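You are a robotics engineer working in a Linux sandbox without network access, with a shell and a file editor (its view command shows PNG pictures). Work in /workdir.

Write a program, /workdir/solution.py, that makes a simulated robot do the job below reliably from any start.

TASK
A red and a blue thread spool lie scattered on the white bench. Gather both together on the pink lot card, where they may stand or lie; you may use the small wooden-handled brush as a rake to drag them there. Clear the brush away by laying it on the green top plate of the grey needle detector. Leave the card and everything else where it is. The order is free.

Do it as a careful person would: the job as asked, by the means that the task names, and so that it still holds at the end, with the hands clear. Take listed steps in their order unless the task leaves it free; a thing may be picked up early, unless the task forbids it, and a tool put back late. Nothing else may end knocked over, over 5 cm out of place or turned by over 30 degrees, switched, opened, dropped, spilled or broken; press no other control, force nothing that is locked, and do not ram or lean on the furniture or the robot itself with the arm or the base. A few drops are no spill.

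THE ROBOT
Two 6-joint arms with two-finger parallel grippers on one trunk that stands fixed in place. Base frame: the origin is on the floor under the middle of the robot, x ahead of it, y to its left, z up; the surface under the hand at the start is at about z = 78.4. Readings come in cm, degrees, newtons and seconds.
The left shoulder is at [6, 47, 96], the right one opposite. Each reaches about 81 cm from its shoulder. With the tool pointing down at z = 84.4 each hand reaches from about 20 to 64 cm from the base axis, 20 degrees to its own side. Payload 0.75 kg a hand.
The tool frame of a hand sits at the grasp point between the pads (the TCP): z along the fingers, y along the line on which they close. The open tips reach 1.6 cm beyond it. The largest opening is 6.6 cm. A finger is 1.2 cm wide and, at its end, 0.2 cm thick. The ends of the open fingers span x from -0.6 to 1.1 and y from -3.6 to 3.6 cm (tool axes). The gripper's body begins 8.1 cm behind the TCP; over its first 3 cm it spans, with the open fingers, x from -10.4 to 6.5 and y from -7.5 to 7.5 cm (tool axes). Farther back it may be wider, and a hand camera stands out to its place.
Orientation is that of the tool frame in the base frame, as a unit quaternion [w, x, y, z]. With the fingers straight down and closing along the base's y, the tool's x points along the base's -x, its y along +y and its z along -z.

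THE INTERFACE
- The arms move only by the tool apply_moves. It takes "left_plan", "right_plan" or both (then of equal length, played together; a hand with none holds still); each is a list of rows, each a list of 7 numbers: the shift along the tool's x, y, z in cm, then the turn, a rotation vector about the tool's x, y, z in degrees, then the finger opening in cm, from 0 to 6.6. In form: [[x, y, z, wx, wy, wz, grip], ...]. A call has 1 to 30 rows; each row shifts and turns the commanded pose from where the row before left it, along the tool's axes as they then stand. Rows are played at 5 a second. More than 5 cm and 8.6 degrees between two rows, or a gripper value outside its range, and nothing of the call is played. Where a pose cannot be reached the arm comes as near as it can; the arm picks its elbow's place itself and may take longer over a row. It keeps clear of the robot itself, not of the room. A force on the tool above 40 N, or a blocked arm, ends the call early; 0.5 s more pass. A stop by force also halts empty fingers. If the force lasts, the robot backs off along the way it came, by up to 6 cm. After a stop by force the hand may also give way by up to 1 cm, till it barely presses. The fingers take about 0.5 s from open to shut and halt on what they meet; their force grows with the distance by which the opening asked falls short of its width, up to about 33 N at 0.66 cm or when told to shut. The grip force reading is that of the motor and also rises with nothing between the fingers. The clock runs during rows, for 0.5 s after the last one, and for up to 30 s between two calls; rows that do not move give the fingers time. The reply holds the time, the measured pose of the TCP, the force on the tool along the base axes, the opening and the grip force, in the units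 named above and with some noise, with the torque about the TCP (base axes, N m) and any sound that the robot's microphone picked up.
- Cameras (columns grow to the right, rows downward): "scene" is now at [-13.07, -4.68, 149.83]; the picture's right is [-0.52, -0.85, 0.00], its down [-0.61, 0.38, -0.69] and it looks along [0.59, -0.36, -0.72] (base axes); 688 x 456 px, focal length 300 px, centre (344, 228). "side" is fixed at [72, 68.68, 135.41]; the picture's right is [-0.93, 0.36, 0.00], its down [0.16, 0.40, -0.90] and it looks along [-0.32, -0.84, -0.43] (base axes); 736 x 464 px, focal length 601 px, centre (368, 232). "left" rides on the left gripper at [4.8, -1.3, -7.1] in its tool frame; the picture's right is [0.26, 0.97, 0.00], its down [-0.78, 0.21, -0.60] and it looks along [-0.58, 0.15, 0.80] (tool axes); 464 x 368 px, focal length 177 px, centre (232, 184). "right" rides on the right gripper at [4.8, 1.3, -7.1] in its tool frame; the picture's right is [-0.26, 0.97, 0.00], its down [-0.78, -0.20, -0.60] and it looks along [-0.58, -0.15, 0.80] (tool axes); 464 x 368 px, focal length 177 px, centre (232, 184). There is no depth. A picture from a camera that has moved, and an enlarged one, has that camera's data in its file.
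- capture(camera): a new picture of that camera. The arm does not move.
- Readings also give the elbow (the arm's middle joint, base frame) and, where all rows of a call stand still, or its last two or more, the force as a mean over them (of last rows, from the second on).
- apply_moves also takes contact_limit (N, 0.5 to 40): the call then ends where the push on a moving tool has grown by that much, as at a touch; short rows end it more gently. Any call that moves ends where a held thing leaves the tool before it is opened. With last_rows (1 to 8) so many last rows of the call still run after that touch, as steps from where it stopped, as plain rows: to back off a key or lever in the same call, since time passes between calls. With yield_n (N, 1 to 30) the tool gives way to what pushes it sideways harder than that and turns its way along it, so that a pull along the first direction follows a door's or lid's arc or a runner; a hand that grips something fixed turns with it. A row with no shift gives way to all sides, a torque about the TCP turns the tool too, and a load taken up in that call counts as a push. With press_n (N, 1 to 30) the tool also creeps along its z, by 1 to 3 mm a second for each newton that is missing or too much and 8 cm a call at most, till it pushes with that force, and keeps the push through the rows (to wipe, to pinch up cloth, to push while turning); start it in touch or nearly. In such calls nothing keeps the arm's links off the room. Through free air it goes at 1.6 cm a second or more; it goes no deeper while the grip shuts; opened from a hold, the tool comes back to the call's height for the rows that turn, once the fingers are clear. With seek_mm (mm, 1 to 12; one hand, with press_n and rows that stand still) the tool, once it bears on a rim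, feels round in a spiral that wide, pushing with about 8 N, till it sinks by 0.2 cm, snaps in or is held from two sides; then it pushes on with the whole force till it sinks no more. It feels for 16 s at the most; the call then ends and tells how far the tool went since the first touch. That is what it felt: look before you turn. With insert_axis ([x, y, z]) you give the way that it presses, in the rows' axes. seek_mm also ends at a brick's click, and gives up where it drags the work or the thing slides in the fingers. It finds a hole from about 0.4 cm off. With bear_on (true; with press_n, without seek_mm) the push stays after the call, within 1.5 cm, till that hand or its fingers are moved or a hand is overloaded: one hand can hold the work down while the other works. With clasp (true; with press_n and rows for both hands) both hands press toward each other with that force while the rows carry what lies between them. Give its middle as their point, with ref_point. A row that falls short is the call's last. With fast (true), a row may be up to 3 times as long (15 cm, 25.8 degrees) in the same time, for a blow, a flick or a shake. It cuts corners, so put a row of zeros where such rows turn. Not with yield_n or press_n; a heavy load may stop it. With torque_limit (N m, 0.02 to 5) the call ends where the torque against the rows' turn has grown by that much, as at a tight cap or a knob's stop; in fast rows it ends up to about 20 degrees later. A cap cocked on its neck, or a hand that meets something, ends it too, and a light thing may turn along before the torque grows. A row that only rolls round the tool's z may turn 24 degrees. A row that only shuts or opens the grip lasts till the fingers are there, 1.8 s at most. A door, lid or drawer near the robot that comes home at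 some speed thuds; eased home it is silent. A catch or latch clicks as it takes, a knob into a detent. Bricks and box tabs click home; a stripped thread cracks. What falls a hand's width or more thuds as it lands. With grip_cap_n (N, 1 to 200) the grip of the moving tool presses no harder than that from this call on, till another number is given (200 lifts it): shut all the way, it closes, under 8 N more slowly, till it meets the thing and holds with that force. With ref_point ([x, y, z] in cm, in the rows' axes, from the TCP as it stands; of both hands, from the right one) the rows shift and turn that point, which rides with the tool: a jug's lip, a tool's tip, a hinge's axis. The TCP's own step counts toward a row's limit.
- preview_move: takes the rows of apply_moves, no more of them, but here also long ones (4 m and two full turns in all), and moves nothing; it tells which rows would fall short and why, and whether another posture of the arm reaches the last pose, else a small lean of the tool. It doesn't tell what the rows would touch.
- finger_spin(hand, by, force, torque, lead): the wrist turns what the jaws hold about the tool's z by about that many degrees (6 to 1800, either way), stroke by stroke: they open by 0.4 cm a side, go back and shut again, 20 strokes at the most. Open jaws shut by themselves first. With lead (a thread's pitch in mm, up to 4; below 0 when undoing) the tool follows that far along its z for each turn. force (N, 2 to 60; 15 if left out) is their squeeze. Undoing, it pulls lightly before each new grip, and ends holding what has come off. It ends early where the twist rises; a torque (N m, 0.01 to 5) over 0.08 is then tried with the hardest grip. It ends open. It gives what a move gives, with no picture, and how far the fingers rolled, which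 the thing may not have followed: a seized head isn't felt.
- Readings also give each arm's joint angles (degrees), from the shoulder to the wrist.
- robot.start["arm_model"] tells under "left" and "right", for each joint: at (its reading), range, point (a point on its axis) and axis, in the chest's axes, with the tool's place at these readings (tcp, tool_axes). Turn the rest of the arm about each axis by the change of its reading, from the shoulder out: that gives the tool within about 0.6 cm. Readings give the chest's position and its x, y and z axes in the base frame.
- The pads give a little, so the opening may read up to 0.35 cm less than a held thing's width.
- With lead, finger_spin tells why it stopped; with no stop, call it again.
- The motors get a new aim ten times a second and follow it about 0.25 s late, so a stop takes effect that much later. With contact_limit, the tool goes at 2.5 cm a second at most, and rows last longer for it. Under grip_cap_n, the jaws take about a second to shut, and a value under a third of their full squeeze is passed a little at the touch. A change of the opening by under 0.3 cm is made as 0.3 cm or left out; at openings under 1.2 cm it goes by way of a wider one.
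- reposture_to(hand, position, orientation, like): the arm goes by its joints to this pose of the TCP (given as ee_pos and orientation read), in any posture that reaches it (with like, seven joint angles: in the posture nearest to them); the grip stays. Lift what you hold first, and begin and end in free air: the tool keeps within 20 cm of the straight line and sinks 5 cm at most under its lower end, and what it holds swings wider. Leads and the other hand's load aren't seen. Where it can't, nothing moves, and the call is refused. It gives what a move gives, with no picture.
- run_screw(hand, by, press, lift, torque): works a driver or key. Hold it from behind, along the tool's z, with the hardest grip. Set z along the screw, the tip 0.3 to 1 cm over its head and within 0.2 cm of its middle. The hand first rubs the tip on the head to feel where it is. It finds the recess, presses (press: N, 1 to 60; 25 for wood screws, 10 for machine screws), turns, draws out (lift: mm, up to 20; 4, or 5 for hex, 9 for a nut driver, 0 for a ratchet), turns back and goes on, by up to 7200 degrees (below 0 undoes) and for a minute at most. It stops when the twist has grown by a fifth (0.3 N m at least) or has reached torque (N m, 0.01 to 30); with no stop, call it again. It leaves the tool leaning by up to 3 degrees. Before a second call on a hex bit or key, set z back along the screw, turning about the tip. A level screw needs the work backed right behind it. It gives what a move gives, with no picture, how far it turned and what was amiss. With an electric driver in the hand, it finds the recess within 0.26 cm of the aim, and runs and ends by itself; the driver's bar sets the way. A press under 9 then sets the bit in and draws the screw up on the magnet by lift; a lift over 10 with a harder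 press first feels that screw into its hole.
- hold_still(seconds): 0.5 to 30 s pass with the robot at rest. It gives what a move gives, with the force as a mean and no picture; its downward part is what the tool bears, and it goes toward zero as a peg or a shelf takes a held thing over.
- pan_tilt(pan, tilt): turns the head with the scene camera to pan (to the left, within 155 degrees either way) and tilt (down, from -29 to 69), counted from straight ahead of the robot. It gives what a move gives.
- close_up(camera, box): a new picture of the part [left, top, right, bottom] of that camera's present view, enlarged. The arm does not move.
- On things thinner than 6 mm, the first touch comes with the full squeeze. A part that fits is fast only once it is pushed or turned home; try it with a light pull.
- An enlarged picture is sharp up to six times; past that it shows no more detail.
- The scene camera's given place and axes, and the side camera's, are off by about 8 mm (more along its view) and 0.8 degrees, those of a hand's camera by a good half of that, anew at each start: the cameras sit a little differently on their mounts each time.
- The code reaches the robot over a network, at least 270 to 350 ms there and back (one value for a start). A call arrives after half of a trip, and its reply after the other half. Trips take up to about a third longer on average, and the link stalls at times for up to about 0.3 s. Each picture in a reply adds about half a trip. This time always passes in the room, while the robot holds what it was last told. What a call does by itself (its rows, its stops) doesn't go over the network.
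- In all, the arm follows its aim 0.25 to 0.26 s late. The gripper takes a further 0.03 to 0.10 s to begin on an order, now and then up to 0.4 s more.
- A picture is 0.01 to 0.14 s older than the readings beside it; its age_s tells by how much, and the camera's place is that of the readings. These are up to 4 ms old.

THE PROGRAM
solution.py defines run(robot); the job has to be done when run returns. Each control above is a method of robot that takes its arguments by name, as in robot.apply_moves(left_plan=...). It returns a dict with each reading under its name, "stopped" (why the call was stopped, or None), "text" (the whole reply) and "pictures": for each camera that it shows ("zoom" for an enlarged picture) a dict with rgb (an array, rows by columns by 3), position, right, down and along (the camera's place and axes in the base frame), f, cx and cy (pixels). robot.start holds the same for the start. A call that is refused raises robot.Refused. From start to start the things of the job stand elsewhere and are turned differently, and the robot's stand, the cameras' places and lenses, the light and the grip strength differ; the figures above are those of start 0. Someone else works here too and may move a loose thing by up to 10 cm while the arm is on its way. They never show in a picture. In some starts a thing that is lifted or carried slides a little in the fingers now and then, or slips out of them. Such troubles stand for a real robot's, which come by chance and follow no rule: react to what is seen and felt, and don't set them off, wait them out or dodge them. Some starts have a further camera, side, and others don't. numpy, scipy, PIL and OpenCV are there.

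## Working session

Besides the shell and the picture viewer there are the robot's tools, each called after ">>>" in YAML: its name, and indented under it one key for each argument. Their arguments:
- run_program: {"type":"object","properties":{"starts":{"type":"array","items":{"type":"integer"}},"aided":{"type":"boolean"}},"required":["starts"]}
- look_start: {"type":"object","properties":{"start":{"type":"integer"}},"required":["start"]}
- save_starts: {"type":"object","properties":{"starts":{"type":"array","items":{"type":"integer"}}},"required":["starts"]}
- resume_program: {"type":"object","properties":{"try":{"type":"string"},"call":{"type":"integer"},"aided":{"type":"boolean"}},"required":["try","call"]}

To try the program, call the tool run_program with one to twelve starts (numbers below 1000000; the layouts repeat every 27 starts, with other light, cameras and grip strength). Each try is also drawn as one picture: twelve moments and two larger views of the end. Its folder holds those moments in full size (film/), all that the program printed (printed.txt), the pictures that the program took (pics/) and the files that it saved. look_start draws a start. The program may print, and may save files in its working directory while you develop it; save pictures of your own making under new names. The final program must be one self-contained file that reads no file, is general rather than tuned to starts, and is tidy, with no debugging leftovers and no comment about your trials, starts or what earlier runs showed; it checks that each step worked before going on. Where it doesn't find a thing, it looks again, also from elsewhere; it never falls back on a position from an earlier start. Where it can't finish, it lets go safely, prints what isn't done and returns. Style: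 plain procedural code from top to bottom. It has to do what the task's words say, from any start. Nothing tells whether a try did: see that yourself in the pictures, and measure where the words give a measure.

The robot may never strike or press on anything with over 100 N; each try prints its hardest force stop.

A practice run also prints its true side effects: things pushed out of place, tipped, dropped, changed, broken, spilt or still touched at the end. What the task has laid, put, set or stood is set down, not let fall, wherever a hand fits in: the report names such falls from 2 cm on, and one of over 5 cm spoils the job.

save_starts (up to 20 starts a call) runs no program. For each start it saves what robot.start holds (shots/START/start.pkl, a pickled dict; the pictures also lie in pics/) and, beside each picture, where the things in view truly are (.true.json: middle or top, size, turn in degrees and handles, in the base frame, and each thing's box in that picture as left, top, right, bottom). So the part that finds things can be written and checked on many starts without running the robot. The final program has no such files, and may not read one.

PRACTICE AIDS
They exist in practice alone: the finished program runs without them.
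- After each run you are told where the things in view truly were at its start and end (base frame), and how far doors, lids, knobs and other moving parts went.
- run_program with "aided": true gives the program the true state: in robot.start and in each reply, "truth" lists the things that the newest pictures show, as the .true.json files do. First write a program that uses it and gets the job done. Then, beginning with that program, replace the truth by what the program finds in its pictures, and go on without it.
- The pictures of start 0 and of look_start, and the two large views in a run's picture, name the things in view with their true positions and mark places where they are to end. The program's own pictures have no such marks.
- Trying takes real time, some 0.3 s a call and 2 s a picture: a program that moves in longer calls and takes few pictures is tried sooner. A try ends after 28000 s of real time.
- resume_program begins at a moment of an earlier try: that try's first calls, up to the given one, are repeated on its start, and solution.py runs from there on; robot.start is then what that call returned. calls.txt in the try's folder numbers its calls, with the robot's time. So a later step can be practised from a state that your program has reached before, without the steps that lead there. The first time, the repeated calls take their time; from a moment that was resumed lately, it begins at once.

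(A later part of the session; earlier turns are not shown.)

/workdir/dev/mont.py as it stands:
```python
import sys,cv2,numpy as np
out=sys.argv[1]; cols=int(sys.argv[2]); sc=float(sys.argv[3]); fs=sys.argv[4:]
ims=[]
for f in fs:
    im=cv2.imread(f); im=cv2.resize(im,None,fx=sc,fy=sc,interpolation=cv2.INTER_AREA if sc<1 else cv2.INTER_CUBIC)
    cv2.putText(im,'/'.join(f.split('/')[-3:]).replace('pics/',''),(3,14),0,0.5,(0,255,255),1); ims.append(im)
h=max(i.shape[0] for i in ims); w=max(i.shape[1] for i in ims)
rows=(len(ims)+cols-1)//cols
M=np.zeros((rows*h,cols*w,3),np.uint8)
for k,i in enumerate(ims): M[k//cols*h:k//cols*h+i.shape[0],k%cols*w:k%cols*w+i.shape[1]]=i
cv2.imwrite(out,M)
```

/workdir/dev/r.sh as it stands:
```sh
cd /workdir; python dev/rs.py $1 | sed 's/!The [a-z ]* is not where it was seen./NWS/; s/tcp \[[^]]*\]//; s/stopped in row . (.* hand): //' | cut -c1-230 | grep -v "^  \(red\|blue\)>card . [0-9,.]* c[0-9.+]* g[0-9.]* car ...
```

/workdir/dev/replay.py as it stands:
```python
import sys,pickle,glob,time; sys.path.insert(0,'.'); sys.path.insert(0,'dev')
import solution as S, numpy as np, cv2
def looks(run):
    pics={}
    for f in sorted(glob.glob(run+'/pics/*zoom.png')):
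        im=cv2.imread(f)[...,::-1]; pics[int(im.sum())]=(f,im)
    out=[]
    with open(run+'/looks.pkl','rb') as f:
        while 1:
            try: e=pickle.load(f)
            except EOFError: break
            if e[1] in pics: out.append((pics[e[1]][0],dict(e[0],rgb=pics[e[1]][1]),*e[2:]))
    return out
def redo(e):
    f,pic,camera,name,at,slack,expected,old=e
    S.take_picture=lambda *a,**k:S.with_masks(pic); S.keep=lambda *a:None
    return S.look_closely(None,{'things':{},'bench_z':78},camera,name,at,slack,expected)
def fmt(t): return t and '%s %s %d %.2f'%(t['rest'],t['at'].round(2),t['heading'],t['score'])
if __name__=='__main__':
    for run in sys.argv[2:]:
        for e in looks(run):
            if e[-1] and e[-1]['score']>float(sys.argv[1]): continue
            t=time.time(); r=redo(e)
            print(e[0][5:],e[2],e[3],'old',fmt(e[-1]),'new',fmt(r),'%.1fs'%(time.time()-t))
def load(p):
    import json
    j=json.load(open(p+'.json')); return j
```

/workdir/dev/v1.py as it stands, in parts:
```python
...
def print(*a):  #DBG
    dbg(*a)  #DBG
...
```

>>> run_program:
  starts: [145,172,152,175,150,165,178,180,184,202]

```text
start 145: the program ran to its end; ended at 194 s after 147 calls; force stops 0; side effects: none; picture: runs/025_start145/film.png
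truly, at the start (base frame, cm): thread spool middle [37.9, 72.2, 80.2], turned -167.0 degrees; lot card top [32.4, 33.7, 78.1], turned -104.0 degrees; thread spool middle [35.7, 60.5, 80.2], turned 155.0 degrees; suede brush middle [45.8, 16.7, 79.5], turned 80.0 degrees; detector plate top [81.0, 33.2, 86.2], turned -84.0 degrees; lot card middle [32.4, 33.7, 78.1], turned -101.0 degrees; zero key middle [57.9, 48.6, 83.2], slid to -0.0 (shut 0.0, open 0.5); count key middle [57.6, 50.6, 83.2], slid to -0.0 (shut 0.0, open 0.5); eraser middle [61.3, 12.5, 78.7], turned -14.0 degrees; tally counter middle [57.7, 49.8, 80.5], turned -84.0 degrees; detector test card middle [59.8, 40.0, 78.3], turned -78.0 degrees
truly, at the end (base frame, cm): thread spool middle [32.3, 33.2, 80.5], turned 43.0 degrees; lot card top [32.5, 33.8, 78.1], turned -104.0 degrees; thread spool middle [33.1, 35.9, 80.3], turned 115.0 degrees; suede brush middle [79.2, 44.3, 87.7], turned 180.0 degrees; detector plate top [81.0, 33.2, 86.2], turned -84.0 degrees; lot card middle [32.5, 33.8, 78.1], turned -101.0 degrees; zero key middle [57.9, 48.6, 83.2], slid to -0.0 (shut 0.0, open 0.5); count key middle [57.6, 50.6, 83.2], slid to -0.0 (shut 0.0, open 0.5)
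truly, parts that move: zero key slides from 0 (shut) to 5 (open) mm: -0 at the start, -0 to -0 on the way, -0 at the end; count key slides from 0 (shut) to 5 (open) mm: -0 at the start, -0 to -0 on the way, -0 at the end; detector power key slides from 0 (shut) to 2 (open) mm: -0 at the start, -0 to -0 on the way, -0 at the end

start 172: the program ran to its end; ended at 178 s after 132 calls; force stops 0; side effects: none; picture: runs/025_start172/film.png
truly, at the start (base frame, cm): thread spool middle [37.9, 72.2, 80.9], turned -167.0 degrees; lot card top [32.4, 33.7, 78.8], turned -104.0 degrees; thread spool middle [35.6, 60.5, 80.9], turned 155.0 degrees; suede brush middle [45.8, 16.7, 80.2], turned 80.0 degrees; detector plate top [80.9, 33.2, 86.9], turned -84.0 degrees; lot card middle [32.4, 33.7, 78.8], turned -101.0 degrees; eraser middle [61.3, 12.5, 79.3], turned -14.0 degrees
truly, at the end (base frame, cm): thread spool middle [33.7, 36.9, 81.0], turned 50.0 degrees; lot card top [32.5, 33.7, 78.8], turned -104.0 degrees; thread spool middle [32.0, 30.7, 81.0], turned 94.0 degrees; suede brush middle [81.7, 47.0, 88.4], turned 179.0 degrees; detector plate top [80.9, 33.2, 86.9], turned -84.0 degrees; lot card middle [32.5, 33.7, 78.8], turned -101.0 degrees; count key middle [57.6, 50.6, 83.9], slid to -0.0 (shut 0.0, open 0.5)
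truly, parts that move: count key slides from 0 (shut) to 5 (open) mm: -0 at the start, -0 to -0 on the way, -0 at the end; zero key slides from 0 (shut) to 5 (open) mm: -0 at the start, -0 to -0 on the way, -0 at the end; detector power key slides from 0 (shut) to 2 (open) mm: -0 at the start, -0 to -0 on the way, -0 at the end

start 152: the program ran to its end; ended at 178 s after 134 calls; force stops 0; side effects: none; picture: runs/025_start152/film.png
truly, at the start (base frame, cm): thread spool middle [44.4, 71.3, 80.8], turned -13.0 degrees; lot card top [36.7, 57.1, 78.7], turned -32.0 degrees; thread spool middle [22.7, 63.3, 80.8], turned -122.0 degrees; suede brush middle [46.3, 27.4, 80.1], turned -115.0 degrees; detector plate top [79.0, 38.0, 86.8], turned -81.0 degrees; zero key middle [54.9, 56.2, 83.8], slid to -0.0 (shut 0.0, open 0.5); lot card middle [36.7, 57.1, 78.7], turned -29.0 degrees; count key middle [54.7, 58.1, 83.8], slid to -0.0 (shut 0.0, open 0.5); tally counter middle [54.8, 57.4, 81.1], turned -83.0 degrees; detector test card middle [57.0, 47.5, 78.9], turned -77.0 degrees; eraser middle [58.7, 20.1, 79.2], turned -13.0 degrees; single boot upper from beside the counter middle [59.1, 73.5, 85.3]
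truly, at the end (base frame, cm): thread spool middle [38.5, 55.7, 80.9], turned -104.0 degrees; lot card top [36.7, 57.1, 78.7], turned -32.0 degrees; thread spool middle [34.3, 58.4, 80.9], turned -103.0 degrees; suede brush middle [79.3, 47.9, 88.3], turned 171.0 degrees; detector plate top [79.0, 38.0, 86.8], turned -81.0 degrees; tied bundle of ten uppers middle [50.1, -76.6, 100.9], turned 6.0 degrees; lot card middle [36.7, 57.1, 78.7], turned -29.0 degrees; zero key middle [54.9, 56.2, 83.8], slid to -0.0 (shut 0.0, open 0.5); count key middle [54.7, 58.1, 83.8], slid to -0.0 (shut 0.0, open 0.5)
truly, parts that move: zero key slides from 0 (shut) to 5 (open) mm: -0 at the start, -0 to -0 on the way, -0 at the end; count key slides from 0 (shut) to 5 (open) mm: -0 at the start, -0 to -0 on the way, -0 at the end; detector power key slides from 0 (shut) to 2 (open) mm: -0 at the start, -0 to -0 on the way, -0 at the end

start 175: the program ran to its end; ended at 505 s after 360 calls; force stops 0; side effects: none; picture: runs/025_start175/film.png
truly, at the start (base frame, cm): thread spool middle [46.6, 56.8, 80.4], turned -78.0 degrees; lot card top [43.4, 33.7, 78.3], turned -16.0 degrees; thread spool middle [23.6, 52.7, 80.4], turned -46.0 degrees; suede brush middle [31.9, 11.8, 79.7], turned 156.0 degrees; detector plate top [77.9, 25.2, 86.4], turned -83.0 degrees; count key middle [54.5, 42.4, 83.4], slid to -0.0 (shut 0.0, open 0.5); tally counter middle [54.6, 41.6, 80.7], turned -83.0 degrees; lot card middle [43.4, 33.7, 78.3], turned -13.0 degrees; eraser middle [58.3, 4.3, 78.8], turned -13.0 degrees; single boot upper from beside the counter middle [58.9, 57.8, 84.9]; detector test card middle [56.7, 31.8, 78.5], turned -77.0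 degrees; detector power key middle [67.0, 7.8, 83.2], slid to -0.0 (shut 0.0, open 0.2)
truly, at the end (base frame, cm): thread spool middle [41.0, 33.8, 80.5], turned -34.0 degrees; lot card top [43.5, 33.6, 78.3], turned -16.0 degrees; thread spool middle [45.1, 32.9, 80.5], turned 148.0 degrees; suede brush middle [78.0, 38.0, 87.9], turned 160.0 degrees; detector plate top [77.9, 25.2, 86.4], turned -83.0 degrees; count key middle [54.5, 42.4, 83.4], slid to -0.0 (shut 0.0, open 0.5); lot card middle [43.5, 33.6, 78.3], turned -13.0 degrees; tally counter middle [54.6, 41.6, 80.7], turned -83.0 degrees
truly, parts that move: count key slides from 0 (shut) to 5 (open) mm: -0 at the start, -0 to -0 on the way, -0 at the end; detector power key slides from 0 (shut) to 2 (open) mm: -0 at the start, -0 to -0 on the way, -0 at the end; zero key slides from 0 (shut) to 5 (open) mm: -0 at the start, -0 to -0 on the way, -0 at the end

start 150: the program ran to its end; ended at 170 s after 127 calls; force stops 0; side effects: none; picture: runs/025_start150/film.png
truly, at the start (base frame, cm): thread spool middle [53.3, 16.7, 79.9], turned 156.0 degrees; lot card top [46.3, -4.3, 77.8], turned 174.0 degrees; thread spool middle [36.2, -2.8, 79.9], turned -35.0 degrees; suede brush middle [36.4, -26.5, 79.2], turned -124.0 degrees; detector plate top [79.3, -27.1, 85.9], turned -95.0 degrees; top boot upper from the right pile of two middle [60.1, 80.7, 85.3]; leather offcut middle [45.6, 88.5, 77.9], turned -105.0 degrees; bottom boot upper from the right pile of two middle [60.2, 80.7, 84.4]; lot card middle [46.3, -4.3, 77.8], turned 177.0 degrees; count key middle [59.9, -5.3, 82.9], slid to -0.0 (shut 0.0, open 0.5); detector test card middle [59.9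, -16.2, 78.0], turned -89.0 degrees; tally counter middle [59.9, -6.1, 80.2], turned -95.0 degrees; top boot upper from the left pile of two middle [58.9, 100.5, 85.3]; bottom boot upper from the left pile of two middle [59.1, 100.5, 84.4]
truly, at the end (base frame, cm): thread spool middle [48.9, -4.8, 80.0], turned -164.0 degrees; lot card top [46.4, -4.3, 77.8], turned 174.0 degrees; thread spool middle [43.2, -4.1, 80.0], turned -37.0 degrees; suede brush middle [79.5, -40.9, 87.4], turned -168.0 degrees; detector plate top [79.3, -27.1, 85.9], turned -95.0 degrees
truly, parts that move: count key slides from 0 (shut) to 5 (open) mm: -0 at the start, -0 to -0 on the way, -0 at the end; detector power key slides from 0 (shut) to 2 (open) mm: -0 at the start, -0 to -0 on the way, -0 at the end; zero key slides from 0 (shut) to 5 (open) mm: -0 at the start, -0 to -0 on the way, -0 at the end

start 165: the program ran to its end; ended at 232 s after 177 calls; force stops 0; side effects: none; picture: runs/025_start165/film.png
truly, at the start (base frame, cm): thread spool middle [29.4, 56.4, 80.1], turned -43.0 degrees; lot card top [46.2, 35.3, 78.0], turned 99.0 degrees; thread spool middle [36.0, 50.8, 80.1], turned -15.0 degrees; suede brush middle [46.1, 10.5, 79.4], turned -29.0 degrees; detector plate top [78.3, 28.5, 86.1], turned -83.0 degrees; lot card middle [46.2, 35.3, 78.0], turned 102.0 degrees; zero key middle [55.1, 43.8, 83.1], slid to -0.0 (shut 0.0, open 0.5); count key middle [54.9, 45.8, 83.1], slid to -0.0 (shut 0.0, open 0.5); tally counter middle [55.0, 45.0, 80.4], turned -83.0 degrees; detector test card middle [57.1, 35.2, 78.2], turned -77.0 degrees; eraser middle [58.8, 7.7, 78.6], turned -13.0 degrees; single boot upper from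 beside the counter middle [59.3, 61.2, 84.6]; detector power key middle [67.5, 11.2, 82.9], slid to -0.0 (shut 0.0, open 0.2)
truly, at the end (base frame, cm): thread spool middle [45.1, 37.7, 80.2], turned -128.0 degrees; lot card top [46.3, 35.3, 78.0], turned 99.0 degrees; thread spool middle [46.4, 33.1, 80.2], turned -35.0 degrees; suede brush middle [77.4, 36.6, 87.6], turned 162.0 degrees; detector plate top [78.3, 28.5, 86.1], turned -83.0 degrees; count key middle [54.9, 45.8, 83.1], slid to -0.0 (shut 0.0, open 0.5); zero key middle [55.1, 43.8, 83.1], slid to -0.0 (shut 0.0, open 0.5); lot card middle [46.3, 35.3, 78.0], turned 102.0 degrees; tally counter middle [55.0, 45.0, 80.4], turned -83.0 degrees
truly, parts that move: zero key slides from 0 (shut) to 5 (open) mm: -0 at the start, -0 to -0 on the way, -0 at the end; count key slides from 0 (shut) to 5 (open) mm: -0 at the start, -0 to -0 on the way, -0 at the end; detector power key slides from 0 (shut) to 2 (open) mm: -0 at the start, -0 to -0 on the way, -0 at the end

start 178: the program ran to its end; ended at 166 s after 125 calls; force stops 0; side effects: none; picture: runs/025_start178/film.png
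truly, at the start (base frame, cm): thread spool middle [43.1, 70.6, 80.4], turned -23.0 degrees; lot card top [45.0, 43.9, 78.3], turned 67.0 degrees; thread spool middle [33.9, 48.9, 80.4], turned 49.0 degrees; suede brush middle [43.0, 17.2, 79.6], turned 75.0 degrees; detector plate top [78.1, 26.8, 86.3], turned -80.0 degrees; lot card middle [45.0, 43.9, 78.2], turned 70.0 degrees; tied bundle of ten uppers middle [49.4, -87.5, 100.5], turned 6.0 degrees; count key middle [55.6, 47.3, 83.3], slid to -0.0 (shut 0.0, open 0.5); tally counter middle [55.7, 46.5, 80.6], turned -84.0 degrees; detector test card middle [57.7, 36.6, 78.5], turned -78.0 degrees
truly, at the end (base frame, cm): thread spool middle [43.9, 41.1, 80.4], turned 15.0 degrees; lot card top [45.0, 44.0, 78.3], turned 67.0 degrees; thread spool middle [45.5, 46.8, 80.4], turned 49.0 degrees; suede brush middle [75.1, 33.6, 87.8], turned 146.0 degrees; detector plate top [78.1, 26.8, 86.3], turned -80.0 degrees; lot card middle [45.0, 44.0, 78.2], turned 70.0 degrees; zero key middle [55.8, 45.3, 83.3], slid to -0.0 (shut 0.0, open 0.5); count key middle [55.6, 47.3, 83.3], slid to -0.0 (shut 0.0, open 0.5); tally counter middle [55.7, 46.5, 80.6], turned -84.0 degrees
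truly, parts that move: count key slides from 0 (shut) to 5 (open) mm: -0 at the start, -0 to -0 on the way, -0 at the end; zero key slides from 0 (shut) to 5 (open) mm: -0 at the start, -0 to -0 on the way, -0 at the end

start 180: the program ran to its end; ended at 314 s after 257 calls; force stops 0; side effects: none; picture: runs/025_start180/film.png
truly, at the start (base frame, cm): thread spool middle [46.0, 60.5, 81.0], turned 44.0 degrees; lot card top [35.2, 25.0, 78.9], turned -96.0 degrees; thread spool middle [24.5, 59.0, 81.0], turned -179.0 degrees; suede brush middle [35.4, 14.5, 80.2], turned -172.0 degrees; detector plate top [78.9, 25.5, 87.0], turned -82.0 degrees; count key middle [56.9, 47.2, 83.9], slid to -0.0 (shut 0.0, open 0.5); lot card middle [35.2, 25.0, 78.8], turned -93.0 degrees; tally counter middle [57.0, 46.4, 81.2], turned -83.0 degrees; tied bundle of ten uppers middle [52.8, -87.6, 101.1], turned 7.0 degrees; detector test card middle [59.2, 36.6, 79.1], turned -77.0 degrees; single boot upper from beside the counter middle [61.3, 62.6, 85.5]
truly, at the end (base frame, cm): thread spool middle [35.1, 28.4, 81.0], turned -106.0 degrees; lot card top [35.2, 25.0, 78.9], turned -96.0 degrees; thread spool middle [34.8, 22.6, 81.0], turned 11.0 degrees; suede brush middle [77.6, 35.8, 88.4], turned 159.0 degrees; detector plate top [78.9, 25.5, 87.0], turned -82.0 degrees; lot card middle [35.2, 25.0, 78.8], turned -93.0 degrees; count key middle [56.9, 47.2, 83.9], slid to -0.0 (shut 0.0, open 0.5)
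truly, parts that move: count key slides from 0 (shut) to 5 (open) mm: -0 at the start, -0 to -0 on the way, -0 at the end; zero key slides from 0 (shut) to 5 (open) mm: -0 at the start, -0 to -0 on the way, -0 at the end; detector power key slides from 0 (shut) to 2 (open) mm: -0 at the start, -0 to -0 on the way, -0 at the end

start 184: the program ran to its end; ended at 197 s after 145 calls; force stops 0; side effects: none; picture: runs/025_start184/film.png
truly, at the start (base frame, cm): thread spool middle [32.7, 46.9, 79.3], turned -105.0 degrees; lot card top [32.3, 33.2, 77.3], turned 104.0 degrees; thread spool middle [44.9, 48.8, 79.3], turned -78.0 degrees; suede brush middle [52.6, 19.3, 78.6], turned -132.0 degrees; detector plate top [79.6, 28.3, 85.3], turned -85.0 degrees; count key middle [56.6, 46.1, 82.3], slid to -0.0 (shut 0.0, open 0.5); lot card middle [32.3, 33.2, 77.2], turned 107.0 degrees; tally counter middle [56.7, 45.3, 79.6], turned -85.0 degrees; eraser middle [59.5, 7.9, 77.8], turned -15.0 degrees; detector test card middle [58.6, 35.5, 77.4], turned -79.0 degrees; single boot upper from beside the counter middle [61.4, 61.4, 83.8]; detector power key middle [68.3, 11.2, 82.1], slid to -0.0 (shut 0.0, open 0.2)
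truly, at the end (base frame, cm): thread spool middle [32.2, 35.4, 79.4], turned -175.0 degrees; lot card top [32.3, 33.2, 77.3], turned 104.0 degrees; thread spool middle [33.1, 31.0, 79.4], turned -109.0 degrees; suede brush middle [78.8, 39.8, 86.8], turned 172.0 degrees; detector plate top [79.6, 28.3, 85.3], turned -85.0 degrees; lot card middle [32.3, 33.2, 77.2], turned 107.0 degrees; count key middle [56.6, 46.1, 82.3], slid to -0.0 (shut 0.0, open 0.5)
truly, parts that move: count key slides from 0 (shut) to 5 (open) mm: -0 at the start, -0 to -0 on the way, -0 at the end; detector power key slides from 0 (shut) to 2 (open) mm: -0 at the start, -0 to -0 on the way, -0 at the end; zero key slides from 0 (shut) to 5 (open) mm: -0 at the start, -0 to -0 on the way, -0 at the end

start 202: the program ran to its end; ended at 221 s after 160 calls; force stops 0; side effects: none; picture: runs/025_start202/film.png
truly, at the start (base frame, cm): thread spool middle [46.6, 56.8, 80.8], turned -78.0 degrees; lot card top [43.4, 33.7, 78.7], turned -16.0 degrees; thread spool middle [23.6, 52.7, 80.8], turned -46.0 degrees; suede brush middle [31.9, 11.8, 80.1], turned 156.0 degrees; detector plate top [77.9, 25.2, 86.8], turned -83.0 degrees; count key middle [54.5, 42.4, 83.8], slid to -0.0 (shut 0.0, open 0.5); zero key middle [54.7, 40.5, 83.8], slid to -0.0 (shut 0.0, open 0.5); lot card middle [43.4, 33.7, 78.7], turned -13.0 degrees; tally counter middle [54.6, 41.6, 81.1], turned -83.0 degrees; single boot upper from beside the counter middle [58.9, 57.8, 85.3]; detector test card middle [56.7, 31.8, 78.9], turned -77.0 degrees; tied bundle of ten uppers middle [49.4, -92.3, 100.9], turned 6.0 degrees; single boot upper from before the crate middle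 [56.2, 77.4, 85.3]
truly, at the end (base frame, cm): thread spool middle [41.2, 33.6, 80.9], turned -99.0 degrees; lot card top [43.4, 33.6, 78.7], turned -16.0 degrees; thread spool middle [44.9, 32.8, 80.9], turned 155.0 degrees; suede brush middle [78.2, 37.6, 88.3], turned 170.0 degrees; detector plate top [77.9, 25.2, 86.8], turned -83.0 degrees; count key middle [54.5, 42.4, 83.8], slid to -0.0 (shut 0.0, open 0.5); zero key middle [54.7, 40.5, 83.8], slid to -0.0 (shut 0.0, open 0.5); lot card middle [43.4, 33.6, 78.7], turned -13.0 degrees; tally counter middle [54.6, 41.6, 81.1], turned -83.0 degrees
truly, parts that move: count key slides from 0 (shut) to 5 (open) mm: -0 at the start, -0 to -0 on the way, -0 at the end; zero key slides from 0 (shut) to 5 (open) mm: -0 at the start, -0 to -0 on the way, -0 at the end; detector power key slides from 0 (shut) to 2 (open) mm: -0 at the start, -0 to -0 on the way, -0 at the end
```

```bash
cd /workdir && bash dev/r.sh 025; for d in runs/025_*; do grep -h "^    sheet" $d/log.txt | sed "s/^    sheet/$(basename $d)/" | tr -d '()[],' ; done | tr -s ' ' | paste -d'|' - -
```

```text
025_start145 
  brush>plate l 45,0,180,2.6 c0.4+3.7 !look None  NWS 
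  brush>plate l 45,0,180,2.6 c0.4+3.7 g3.08 car2.9 z0.56 F7.8 
  blue>card l 20,0,0,0 c0.0+0.5 g1.96 car1.7 sheetNone z0.61 F15.8 ?blue spool upright 0.6 DONE
025_start150 
  brush>plate r 45,0,180,2.6 c2.0+5.1 g3.16 car2.9 z-0.13 F9.9 
025_start152 !mount None 
  brush>plate l 50,0,180,2.6 c0.4+4.1 g3.11 car2.8 z0.05 F7.1 
  blue>card l 20,0,0,0 c0.4+0.2 g2.11 car1.1 sheet[0.5,-0.7,0.2],0,0.96 z-0.12 F13.4 DONE
025_start165 
  brush>bench l 20,0,0,2.2 c0.1+6.9 !look None  NWS 
  brush>bench l 20,0,0,2.2 c0.2+7.5 g3.08 car1.6 z0.15 F9.7 
  brush>plate l 45,0,180,2.6 c0.4+3.3 g3.08 car2.8 z0.21 F7.3 
  blue>card l 0,0,0,0 c0.0+0.2 g2.07 car2. sheet[-0.9,-0.1,0.3],-2,0.98 z-0.17 F14.8 DONE
025_start172 
  brush>plate l 50,0,180,2.6 c0.4+8.6 g3.11 car2.9 z1.05 F11.3 
025_start175 
  brush>bench l 20,0,180,2.6 c0.3+6.9 g2.94 car2.1 z0.04 F10.3 
  brush>plate l 45,0,180,2.6 c0.5+3.4 !look None  NWS 
  brush>plate l 45,0,180,2.6 c0.4+4.2 g3.07 car2.9 z0.57 F12.1 
  red>card l 0,0,0,0 c0.6+0.0 NWS 
  red>card l 10,0,0,0 c0.8+0.0 NWS 
  blue>card l 40,0,0,0 c1.5+1.5 g2.14 !The left arm could not move: it found no way there; nothing moved !The left arm could not move: it found no way there; nothing moved car4. !The way with the blue spool is blocked. car2.2 z0.0
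  blue>card l 50,0,0,0 c0.5+3.3 g2.17 !The left arm could not move: it found no way there; nothing moved !The left arm could not move: it found no way there; nothing moved car6.4 !The way with the blue spool is blocked. car2.5 z-0
025_start178 
  brush>plate l 45,0,180,2.6 c0.4+2.4 g3.09 car2.6 z0.36 F6.9 
025_start180 
  brush>plate l 45,0,180,2.6 c0.4+4.6 g3.08 !stop: the held thing left the tool; the  car-6.7 SLIP 
  brush>plate l 50,0,180,2.6 c1.0+2.7 g3.08 !The left arm could not move: it found no way there; nothing moved !The left arm could not move: it found no way there; nothing moved car1.2 !The way with the brush is blocked. !stop: sh
  brush>plate l 45,0,180,2.6 c1.4+3.5 g3.15 car3. z0.5 F8.5 
  red>card l 20,0,0,0 c0.5+0.0 g2.04 car1.9 sheet[-0.5,-0.,0.3],-1,0.99 z-0.15 F17.4 
025_start184 
  brush>plate l 45,0,180,2.6 c0.4+4.7 !look None  NWS 
  brush>plate l 45,0,180,2.6 c0.4+4.7 g3.08 car2.9 z0.13 F7.7 
  red>card l 10,0,0,0 c0.0+0.0 g1.99 car1. sheet[0.1,-0.7,0.3],-3,0.94 z-0.32 F15.5 
  blue>card l 10,0,0,0 c0.1+0.2 g1.99 car1.5 sheet[-0.3,-0.4,0.2],-3,0.93 z-0.17 F15.0 DONE
025_start202 
  brush>plate l 45,0,180,2.6 c1.1+3.8 g3.07 car2.9 z-0.21 F7.8 
  red>card l 20,0,0,0 c0.5+0.0 NWS 
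  blue>card l 40,0,0,0 c1.2+1.3 !look None  NWS 
025_start145 -0.4 -1.1 0.7 2 1.0|025_start145 None
025_start150 -0.8 0.2 0.4 -4 1.0|025_start150 0.3 0.4 -0.1 3 1.0
025_start152 -1. 0. 0.2 1 1.0|025_start152 0.5 -0.7 0.2 0 0.96
025_start165 -0.4 0.1 0.3 -2 1.0|025_start165 -0.9 -0.1 0.3 -2 0.98
025_start172 -0.1 -0.1 0.3 2 1.0|025_start172 0.4 0.2 0.4 2 1.0
025_start175 0.6 0.8 0. 3 1.0|025_start175 -0.4 1.5 -0.3 3 1.0
025_start175 -0.3 0.1 0.2 4 1.0|025_start178 -0.4 0.5 0.3 -5 1.0
025_start178 0.2 0.8 1.1 -5 1.0|025_start180 -0.5 -0. 0.3 -1 0.99
025_start180 -0.6 0.6 0.3 -1 1.0|025_start184 0.1 -0.7 0.3 -3 0.94
025_start184 -0.3 -0.4 0.2 -3 0.93|025_start202 0.1 0.3 0.3 2 1.0
025_start202 -0.2 0.3 0.2 4 1.0|
```

```bash
cd /workdir && awk '/slipped/{p=1} /Moving the red/{p=0} p' runs/025_start180/log.txt | grep -v "low\|seen plate\|seen card\|spool\|look" | cut -c1-200; echo; awk '/Moving the blue/{p=1} p' runs/025_start175/log.txt | grep -v "low\|seen plate\|seen brush\|look\|swung\|seen card\|seen red\|off" | cut -c1-130; grep -c swung runs/019_*/log.txt runs/025_*/log.txt | grep -v ":0"; python dev/mont.py /tmp/a.png 3 1 $(python - <<'E' 2>/dev/null
import sys; sys.path.insert(0,'/workdir/dev')
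from replay import *
L=looks('runs/025_start145')
print(*[e[0] for e in L if e[3]=='card' and e[2]=='left'], L[-1][0])
E
)
```

```text
The brush slipped from the fingers.
  seen brush upright [38.8 15.3 80. ] 158 score 1.00 z 80.7
Moving the brush onto the plate with the left hand.
    style 50 0 180 2.6 o6.6 skew 0 cost 1.0+2.7 t 44.9
    off [ 0.12 -0.01 -0.08] press -0.4 [-6.1, 7.4, 6.7]
    gap 3.08 shift [-1.5  -0.99  0.06] [  60.   23.    0.  133. -125.   33.  155.]
    to [79.3 37.4 88.1] 150.0 put 2.6
    path z [ 2.  2.  2.  2.  2.  2.  2.  2.  2.  3.  6.  9.  9.  9. 10. 10. 10. 10. 10. 10. 10. 10.]
    swung [  26.   18.   -0.  116. -144.    5.  146.]
    swung [  24.   18.   -0.  114. -124.    2.  125.]
    swung [ 23.  17.  -0. 111. -21.   2.  21.]
    swung [ 22.  16.  -0. 109.   6.   5.  -7.]
The left arm could not move: it found no way there; nothing moved
    path z [2. 1. 1. 1. 1. 1. 1. 1. 1. 1. 1. 1. 1.]
The left arm could not move: it found no way there; nothing moved
    carried [-20.6 -10.2   1.2] 3.08 [  21.   16.    0.  110. -174.   -7.  174.]
The way with the brush is blocked.
    path z [ 2. -0. -3. -5. -7. -9. -9. -9. -9. -9. -9. -9. -9. -9.]
    stop: short ['left hand out of reach, approached as far as the arm can: row 2 (row 2: joint 4, 6 at its end (1 is at the shoulder); short by 0.8 cm and 1.0 degrees)'] [  22.   13.    0.  110. -176
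The left arm could not move: it found no way there; nothing moved
    path z [  2.  -0.  -2.  -5.  -7.  -9. -11. -11. -11. -11. -11. -11. -11. -11.]
    stop: short ['left hand out of reach, approached as far as the arm can: row 4 (row 4: joint 4, 6 at its end (1 is at the shoulder); short by 1.5 cm and 1.0 degrees)'] [  22.    8.    0.  110. -175
The left arm could not move: it found no way there; nothing moved
    carried [19.  12.  15.2] 3.08 [  22.    8.    0.  110. -175.  -12.  175.]
    stop: short ['left hand out of reach, approached as far as the arm can: row 3 (row 3: joint 4, 6 at its end (1 is at the shoulder); short by 0.9 cm and 1.0 degrees)'] [  23.    7.    0.  112. -174
The left arm could not move: it found no way there; nothing moved
    stop: short ['left hand out of reach, approached as far as the arm can: row 2 (row 2: joint 4, 6 at its end (1 is at the shoulder); short by 0.8 cm and 0.0 degrees)'] [  23.    6.    0.  113. -174
The left arm could not move: it found no way there; nothing moved
    stop: short ['left hand out of reach, approached as far as the arm can: row 2 (row 2: joint 4, 6 at its end (1 is at the shoulder); short by 0.8 cm and 0.0 degrees)'] [  24.    5.    0.  114. -176
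The left arm could not move: it found no way there; nothing moved
    stop: short ['left hand out of reach, approached as far as the arm can: row 2 (row 2: joint 4, 6 at its end (1 is at the shoulder); short by 0.8 cm and 0.0 degrees)'] [  24.    5.    0.  115. -176
The left arm could not move: it found no way there; nothing moved
    stop: short ['left hand out of reach, approached as far as the arm can: row 2 (row 2: joint 4, 6 at its end (1 is at the shoulder); short by 0.8 cm and 1.0 degrees)'] [  25.    4.    0.  116. -176
The left arm could not move: it found no way there; nothing moved
    stop: short ['left hand out of reach, approached as far as the arm can: row 2 (row 2: joint 4, 6 at its end (1 is at the shoulder); short by 0.8 cm and 1.0 degrees)'] [  25.    4.    0.  117. -176
The left arm could not move: it found no way there; nothing moved
    stop: short ['left hand out of reach, approached as far as the arm can: row 2 (row 2: joint 4, 6 at its end (1 is at the shoulder); short by 0.9 cm and 1.0 degrees)'] [  26.    3.    0.  117. -176
The left arm could not move: it found no way there; nothing moved
    stop: short ['left hand out of reach, approached as far as the arm can: row 2 (row 2: joint 4, 6 at its end (1 is at the shoulder); short by 0.9 cm and 1.0 degrees)'] [  26.    3.    0.  118. -176
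The left arm could not move: it found no way there; nothing moved
    stop: short ['left hand out of reach, approached as far as the arm can: row 2 (row 2: joint 4, 6 at its end (1 is at the shoulder); short by 0.8 cm and 1.0 degrees)'] [  27.    2.    0.  119. -176
The left arm could not move: it found no way there; nothing moved
    stop: short ['left hand out of reach, approached as far as the arm can: row 2 (row 2: joint 4, 6 at its end (1 is at the shoulder); short by 0.9 cm and 1.0 degrees)'] [  28.    2.    0.  120. -176
The left arm could not move: it found no way there; nothing moved
The left arm could not move: it found no way there; nothing moved
The left arm could not move: it found no way there; nothing moved
The left arm could not move: it found no way there; nothing moved
The left arm could not move: it found no way there; nothing moved
The left arm could not move: it found no way there; nothing moved
The left arm could not move: it found no way there; nothing moved
The left arm could not move: it found no way there; nothing moved
The left arm could not move: it found no way there; nothing moved
The left arm could not move: it found no way there; nothing moved
The left arm could not move: it found no way there; nothing moved
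The left arm could not move: it found no way there; nothing moved
The left arm could not move: it found no way there; nothing moved
The left arm could not move: it found no way there; nothing moved
The left arm could not move: it found no way there; nothing moved
The left arm could not move: it found no way there; nothing moved
The left arm could not move: it found no way there; nothing moved
The left arm could not move: it found no way there; nothing moved
The left arm could not move: it found no way there; nothing moved
The left arm could not move: it found no way there; nothing moved
The left arm could not move: it found no way there; nothing moved
The left arm could not move: it found no way there; nothing moved
The left arm could not move: it found no way there; nothing moved
The left arm could not move: it found no way there; nothing moved
The left arm could not move: it found no way there; nothing moved
The left arm could not move: it found no way there; nothing moved
The left arm could not move: it found no way there; nothing moved
The left arm could not move: it found no way there; nothing moved
The left arm could not move: it found no way there; nothing moved
The left arm could not move: it found no way there; nothing moved
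The left arm could not move: it found no way there; nothing moved
The left arm could not move: it found no way there; nothing moved
The left arm could not move: it found no way there; nothing moved
The left arm could not move: it found no way there; nothing moved
The left arm could not move: it found no way there; nothing moved
The left arm could not move: it found no way there; nothing moved
The left arm could not move: it found no way there; nothing moved
The left arm could not move: it found no way there; nothing moved
The left arm could not move: it found no way there; nothing moved
The left arm could not move: it found no way there; nothing moved
The left arm could not move: it found no way there; nothing moved
  seen brush upright [58.  23.2 80. ] 162 score 1.00 z 80.7
Moving the brush onto the plate with the left hand.
    style 45 0 180 2.6 o6.6 skew 8 cost 1.4+3.5 t 137.7
    off [0.08 0.03 0.01] press -0.6 [-10.6, 5.1, 7.7]
    gap 3.15 shift [-1.72 -1.73  0.26] [ 34.  33.   0. 107. -98.  16. 114.]
    to [79.3 37.4 88.1] 160.0 put 3.5
    path z [ 2.  8.  9.  9.  9. 10. 10. 10. 10. 10. 10. 10. 10. 10.]
    carried [-0.5 -0.1  3. ] 3.09 [  6.  48.   0.  49.  15.  42. -21.]
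  seen brush upright [79.7 38.2 88.1] 160 score 1.00 z 88.5

Moving the blue spool onto the card with the left hand.
    style 40 0 0 0 o6.6 skew -52 cost 1.5+1.5 t 231.1
    gap 2.14 shift [ 1.83 -1.    0.74] [ -23.   20.    0.  128.   97.   20. -124.]
    to [39.7 35.2 80.2] 0.0 put 1.4
    path z [2. 4. 4. 2. 2. 2. 2. 2. 2. 2. 2. 2. 2.]
The left arm could not move: it found no way there; nothing moved
    path z [ 2. -0. -1. -1. -1. -1. -1. -1. -1.]
The left arm could not move: it found no way there; nothing moved
    carried [ 3.4 11.6  4. ] 2.14 [  0.  -0.   0. 141.  88.   2. -90.]
The way with the blue spool is blocked.
    path z [ 2. -0. -2. -4. -4. -4. -2. -2. -4.]
    carried [-0.6 -0.3  2.2] 2.14 [ -23.   12.    0.  128.   74.   21. -100.]
  seen blue spool upright [46.3 58.6 80.2] 43 score 0.89 z 80.1
Moving the blue spool onto the card with the left hand.
    style 50 0 0 0 o6.6 skew -62 cost 0.5+3.3 t 308.0
    gap 2.17 shift [ 2.05 -0.62  1.12] [ -30.   24.    0.  126.  100.   37. -141.]
    to [39.7 35.2 80.2] 10.0 put 3.2
    path z [ 2. 17. 14. 12.  9.  7.  4.  2.  2.  2.  2.  3.  2.]
The left arm could not move: it found no way there; nothing moved
    path z [ 2.  0. -2. -3. -4. -4. -4. -3. -4.]
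The left arm could not move: it found no way there; nothing moved
    carried [ 3.1 10.9  6.4] 2.16 [   2.   -5.    0.  145.  174.    8. -174.]
The way with the blue spool is blocked.
    path z [ 2.  0. -2. -0.  2.  3.  5.  7.  9. -6.]
    carried [-0.1 -0.1  2.5] 2.16 [ -30.   16.    0.  126.   90.   36. -128.]
  seen blue spool upright [46.4 58.8 80.2] 42 score 0.89 z 80.0
Moving the blue spool onto the card with the left hand.
    style 20 0 0 0 o6.6 skew -112 cost 6.5+0.5 t 387.4
    gap 1.94 shift [ 1.23 -2.22  0.4 ] [ -22.   29.    0.  102.   25.   53. -108.]
    to [39.8 35.8 80.2] -20.0 put 0.5
    path z [ 2. 17. 14. 12. 10.  7.  5.  2.  2.  2.  2.  2.  2.]
    carried [-0.2  0.2  1.1] 1.76 [ 21.   6.   0. 131.  -1.  24.   2.]
    sheet (([-0.4,  1.5, -0.3]), 3, (1.0))
  seen blue spool upright [38.1 36.2 80.2] 32 score 0.92 z 79.9
Moving the blue spool onto the card with the left hand.
    style 20 0 0 0 o6.6 skew -51 cost 0.0+0.5 t 449.0
    gap 2.06 shift [ 1.26 -0.79 -0.08] [ 19.  11.   0. 134.   2.  14.  -3.]
    to [39.8 35.7 80.2] -20.0 put 0.5
    path z [2. 2. 2. 2.]
    carried [-0.8  0.2  0.8] 2.06 [ 19.   6.   0. 133.   1.  23.  -2.]
    sheet (([-0.3,  0.1,  0.2]), 4, (1.0))
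  seen blue spool upright [40.2 35.3 80.2] 170 score 0.89 z 80.0
Done: both spools are on the card and the brush lies on the plate.
runs/019_start121/log.txt:4
runs/019_start126/log.txt:3
runs/019_start128/log.txt:2
runs/019_start129/log.txt:1
runs/025_start150/log.txt:4
runs/025_start152/log.txt:4
runs/025_start175/log.txt:23
runs/025_start180/log.txt:4
```

View /tmp/a.png

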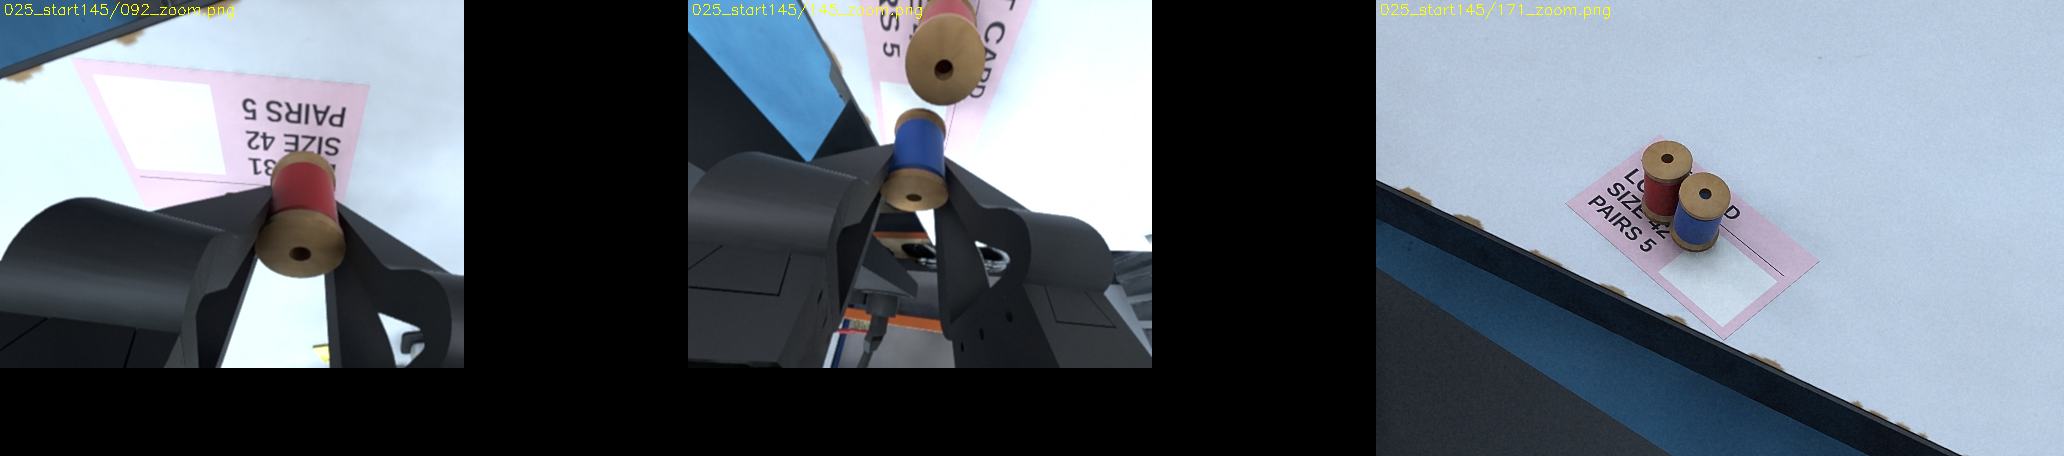

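```bash
cd /workdir && cat dev/plan.py; cat dev/flush.py | head -40; ls dev shots | tr '\n' ' '
```

```text
import sys,re,json,glob,time,os; sys.path.insert(0,'.'); sys.path.insert(0,'dev')
import solution as S, numpy as np, cv2
def world_of(run,change=None):
    L=open(run+'/log.txt').read().split('Moving')[0]
    w={'things':{},'failed':{n:[] for n in S.JOBS},'shift':{h:np.zeros(3) for h in S.HANDS}}
    for m in re.finditer(r'seen (\w+(?: spool)?) (.*?) \[(.*?)\] (-?\d+)',L):
        w['things'][m[1]]={'kind':S.KIND[m[1]],'rest':m[2],'at':np.array([float(v) for v in m[3].split()]),'heading':float(m[4])}
    w['bench_z']=w['things']['plate']['at'][2]-8.1
    f=sorted(glob.glob(run+'/pics/*_scene.png')); f=[x for x in f if int(os.path.basename(x)[:3])<20][-1]
    p={k:np.array(v) for k,v in json.load(open(f[:-4]+'.json')).items()}; p['rgb']=cv2.imread(f)[...,::-1]
    S.map_bench(w,S.with_masks(p))
    return w
def chain(w,name):
    out=[]
    for i in range(4):
        t=time.time(); p=S.plan_move(w,name)
        if not p: out.append('NONE'); break
        g=p['grip']; i=S.put_costs(w,g,p['poses']).argmin(); p.update(at=p['poses'][0][i],heading=p['poses'][1][i],cost=p['take']+p['put']+g['cost']); out.append('%s o%.1f c%.1f>%s %s h%d (%.0fs)'%(g['style'],g['opening'],p['cost'],p['onto'],p['at'][:2].round(),p['heading'],time.time()-t))
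        w['things'][name]=dict(w['things'][name],at=p['at'],heading=p['heading'])
        if p['onto']!='bench':
            out.append('m%.1f'%S.margins(w['things'][name],w['things'][p['onto']],p['at'][None],[p['heading']])[0]); break
    return ' | '.join(out)
RUNS=['runs/009_start%d'%i for i in (2,4,5,6,7)]+['runs/012_start%d'%i for i in (1,8,9,10,11,12,13,14)]+['runs/013_start%d'%i for i in (15,16,17,18,19,20,22)]
if __name__=='__main__':
    for r in RUNS:
        w=world_of(r); b=w['things']['brush']; print(r[9:],b['at'][:2].round(),int(b['heading']),':',chain(w,'brush'),flush=True)
import sys; sys.path.insert(0,'dev')
from plan import *
def last(run,k=1):
    w=world_of(run); L=open(run+'/log.txt').read().split('slipped')[k].split('Moving')[0]
    for m in re.finditer(r'seen (\w+(?: spool)?) (.*?) \[(.*?)\] (-?\d+)',L):
        w['things'][m[1]]={'kind':S.KIND[m[1]],'rest':m[2],'at':np.array([float(v) for v in m[3].split()]),'heading':float(m[4])}
    return w
if __name__=='__main__':
  for r in ('016_start22','017_start16','017_start9','015_start118'):
    w=last('runs/'+r); b=w['things']['brush']; print(r,b['rest'],'gap %.1f'%(-S.inset(S.placed_points(b),w['things']['plate'],S.DETECTOR_HALF).max()),chain(w,'brush'))
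dev: acc.py base.py cards.pkl cards.py cards2.py cards3.py col.py cur.py drop_harness.py ed.py final.sh final1.py flush.py fuzz.py main.py meas.py mk.sh mont.py nones.py plan.py pnp.py r.sh reach.py replay.py replay2.py rs.py scene.py shape.py show.py side.py summ.py t_mount.py t_plate.py tips.py tips2.py tips3.py v1.py v2.py v3.py v4.py v5.py v6.py v7.py  shots: 0 1 10 11 12 13 14 15 16 17 18 19 2 20 21 22 23 24 25 26 27 28 29 3 30 31 32 33 34 35 36 37 38 39 4 5 6 7 8 9 
```

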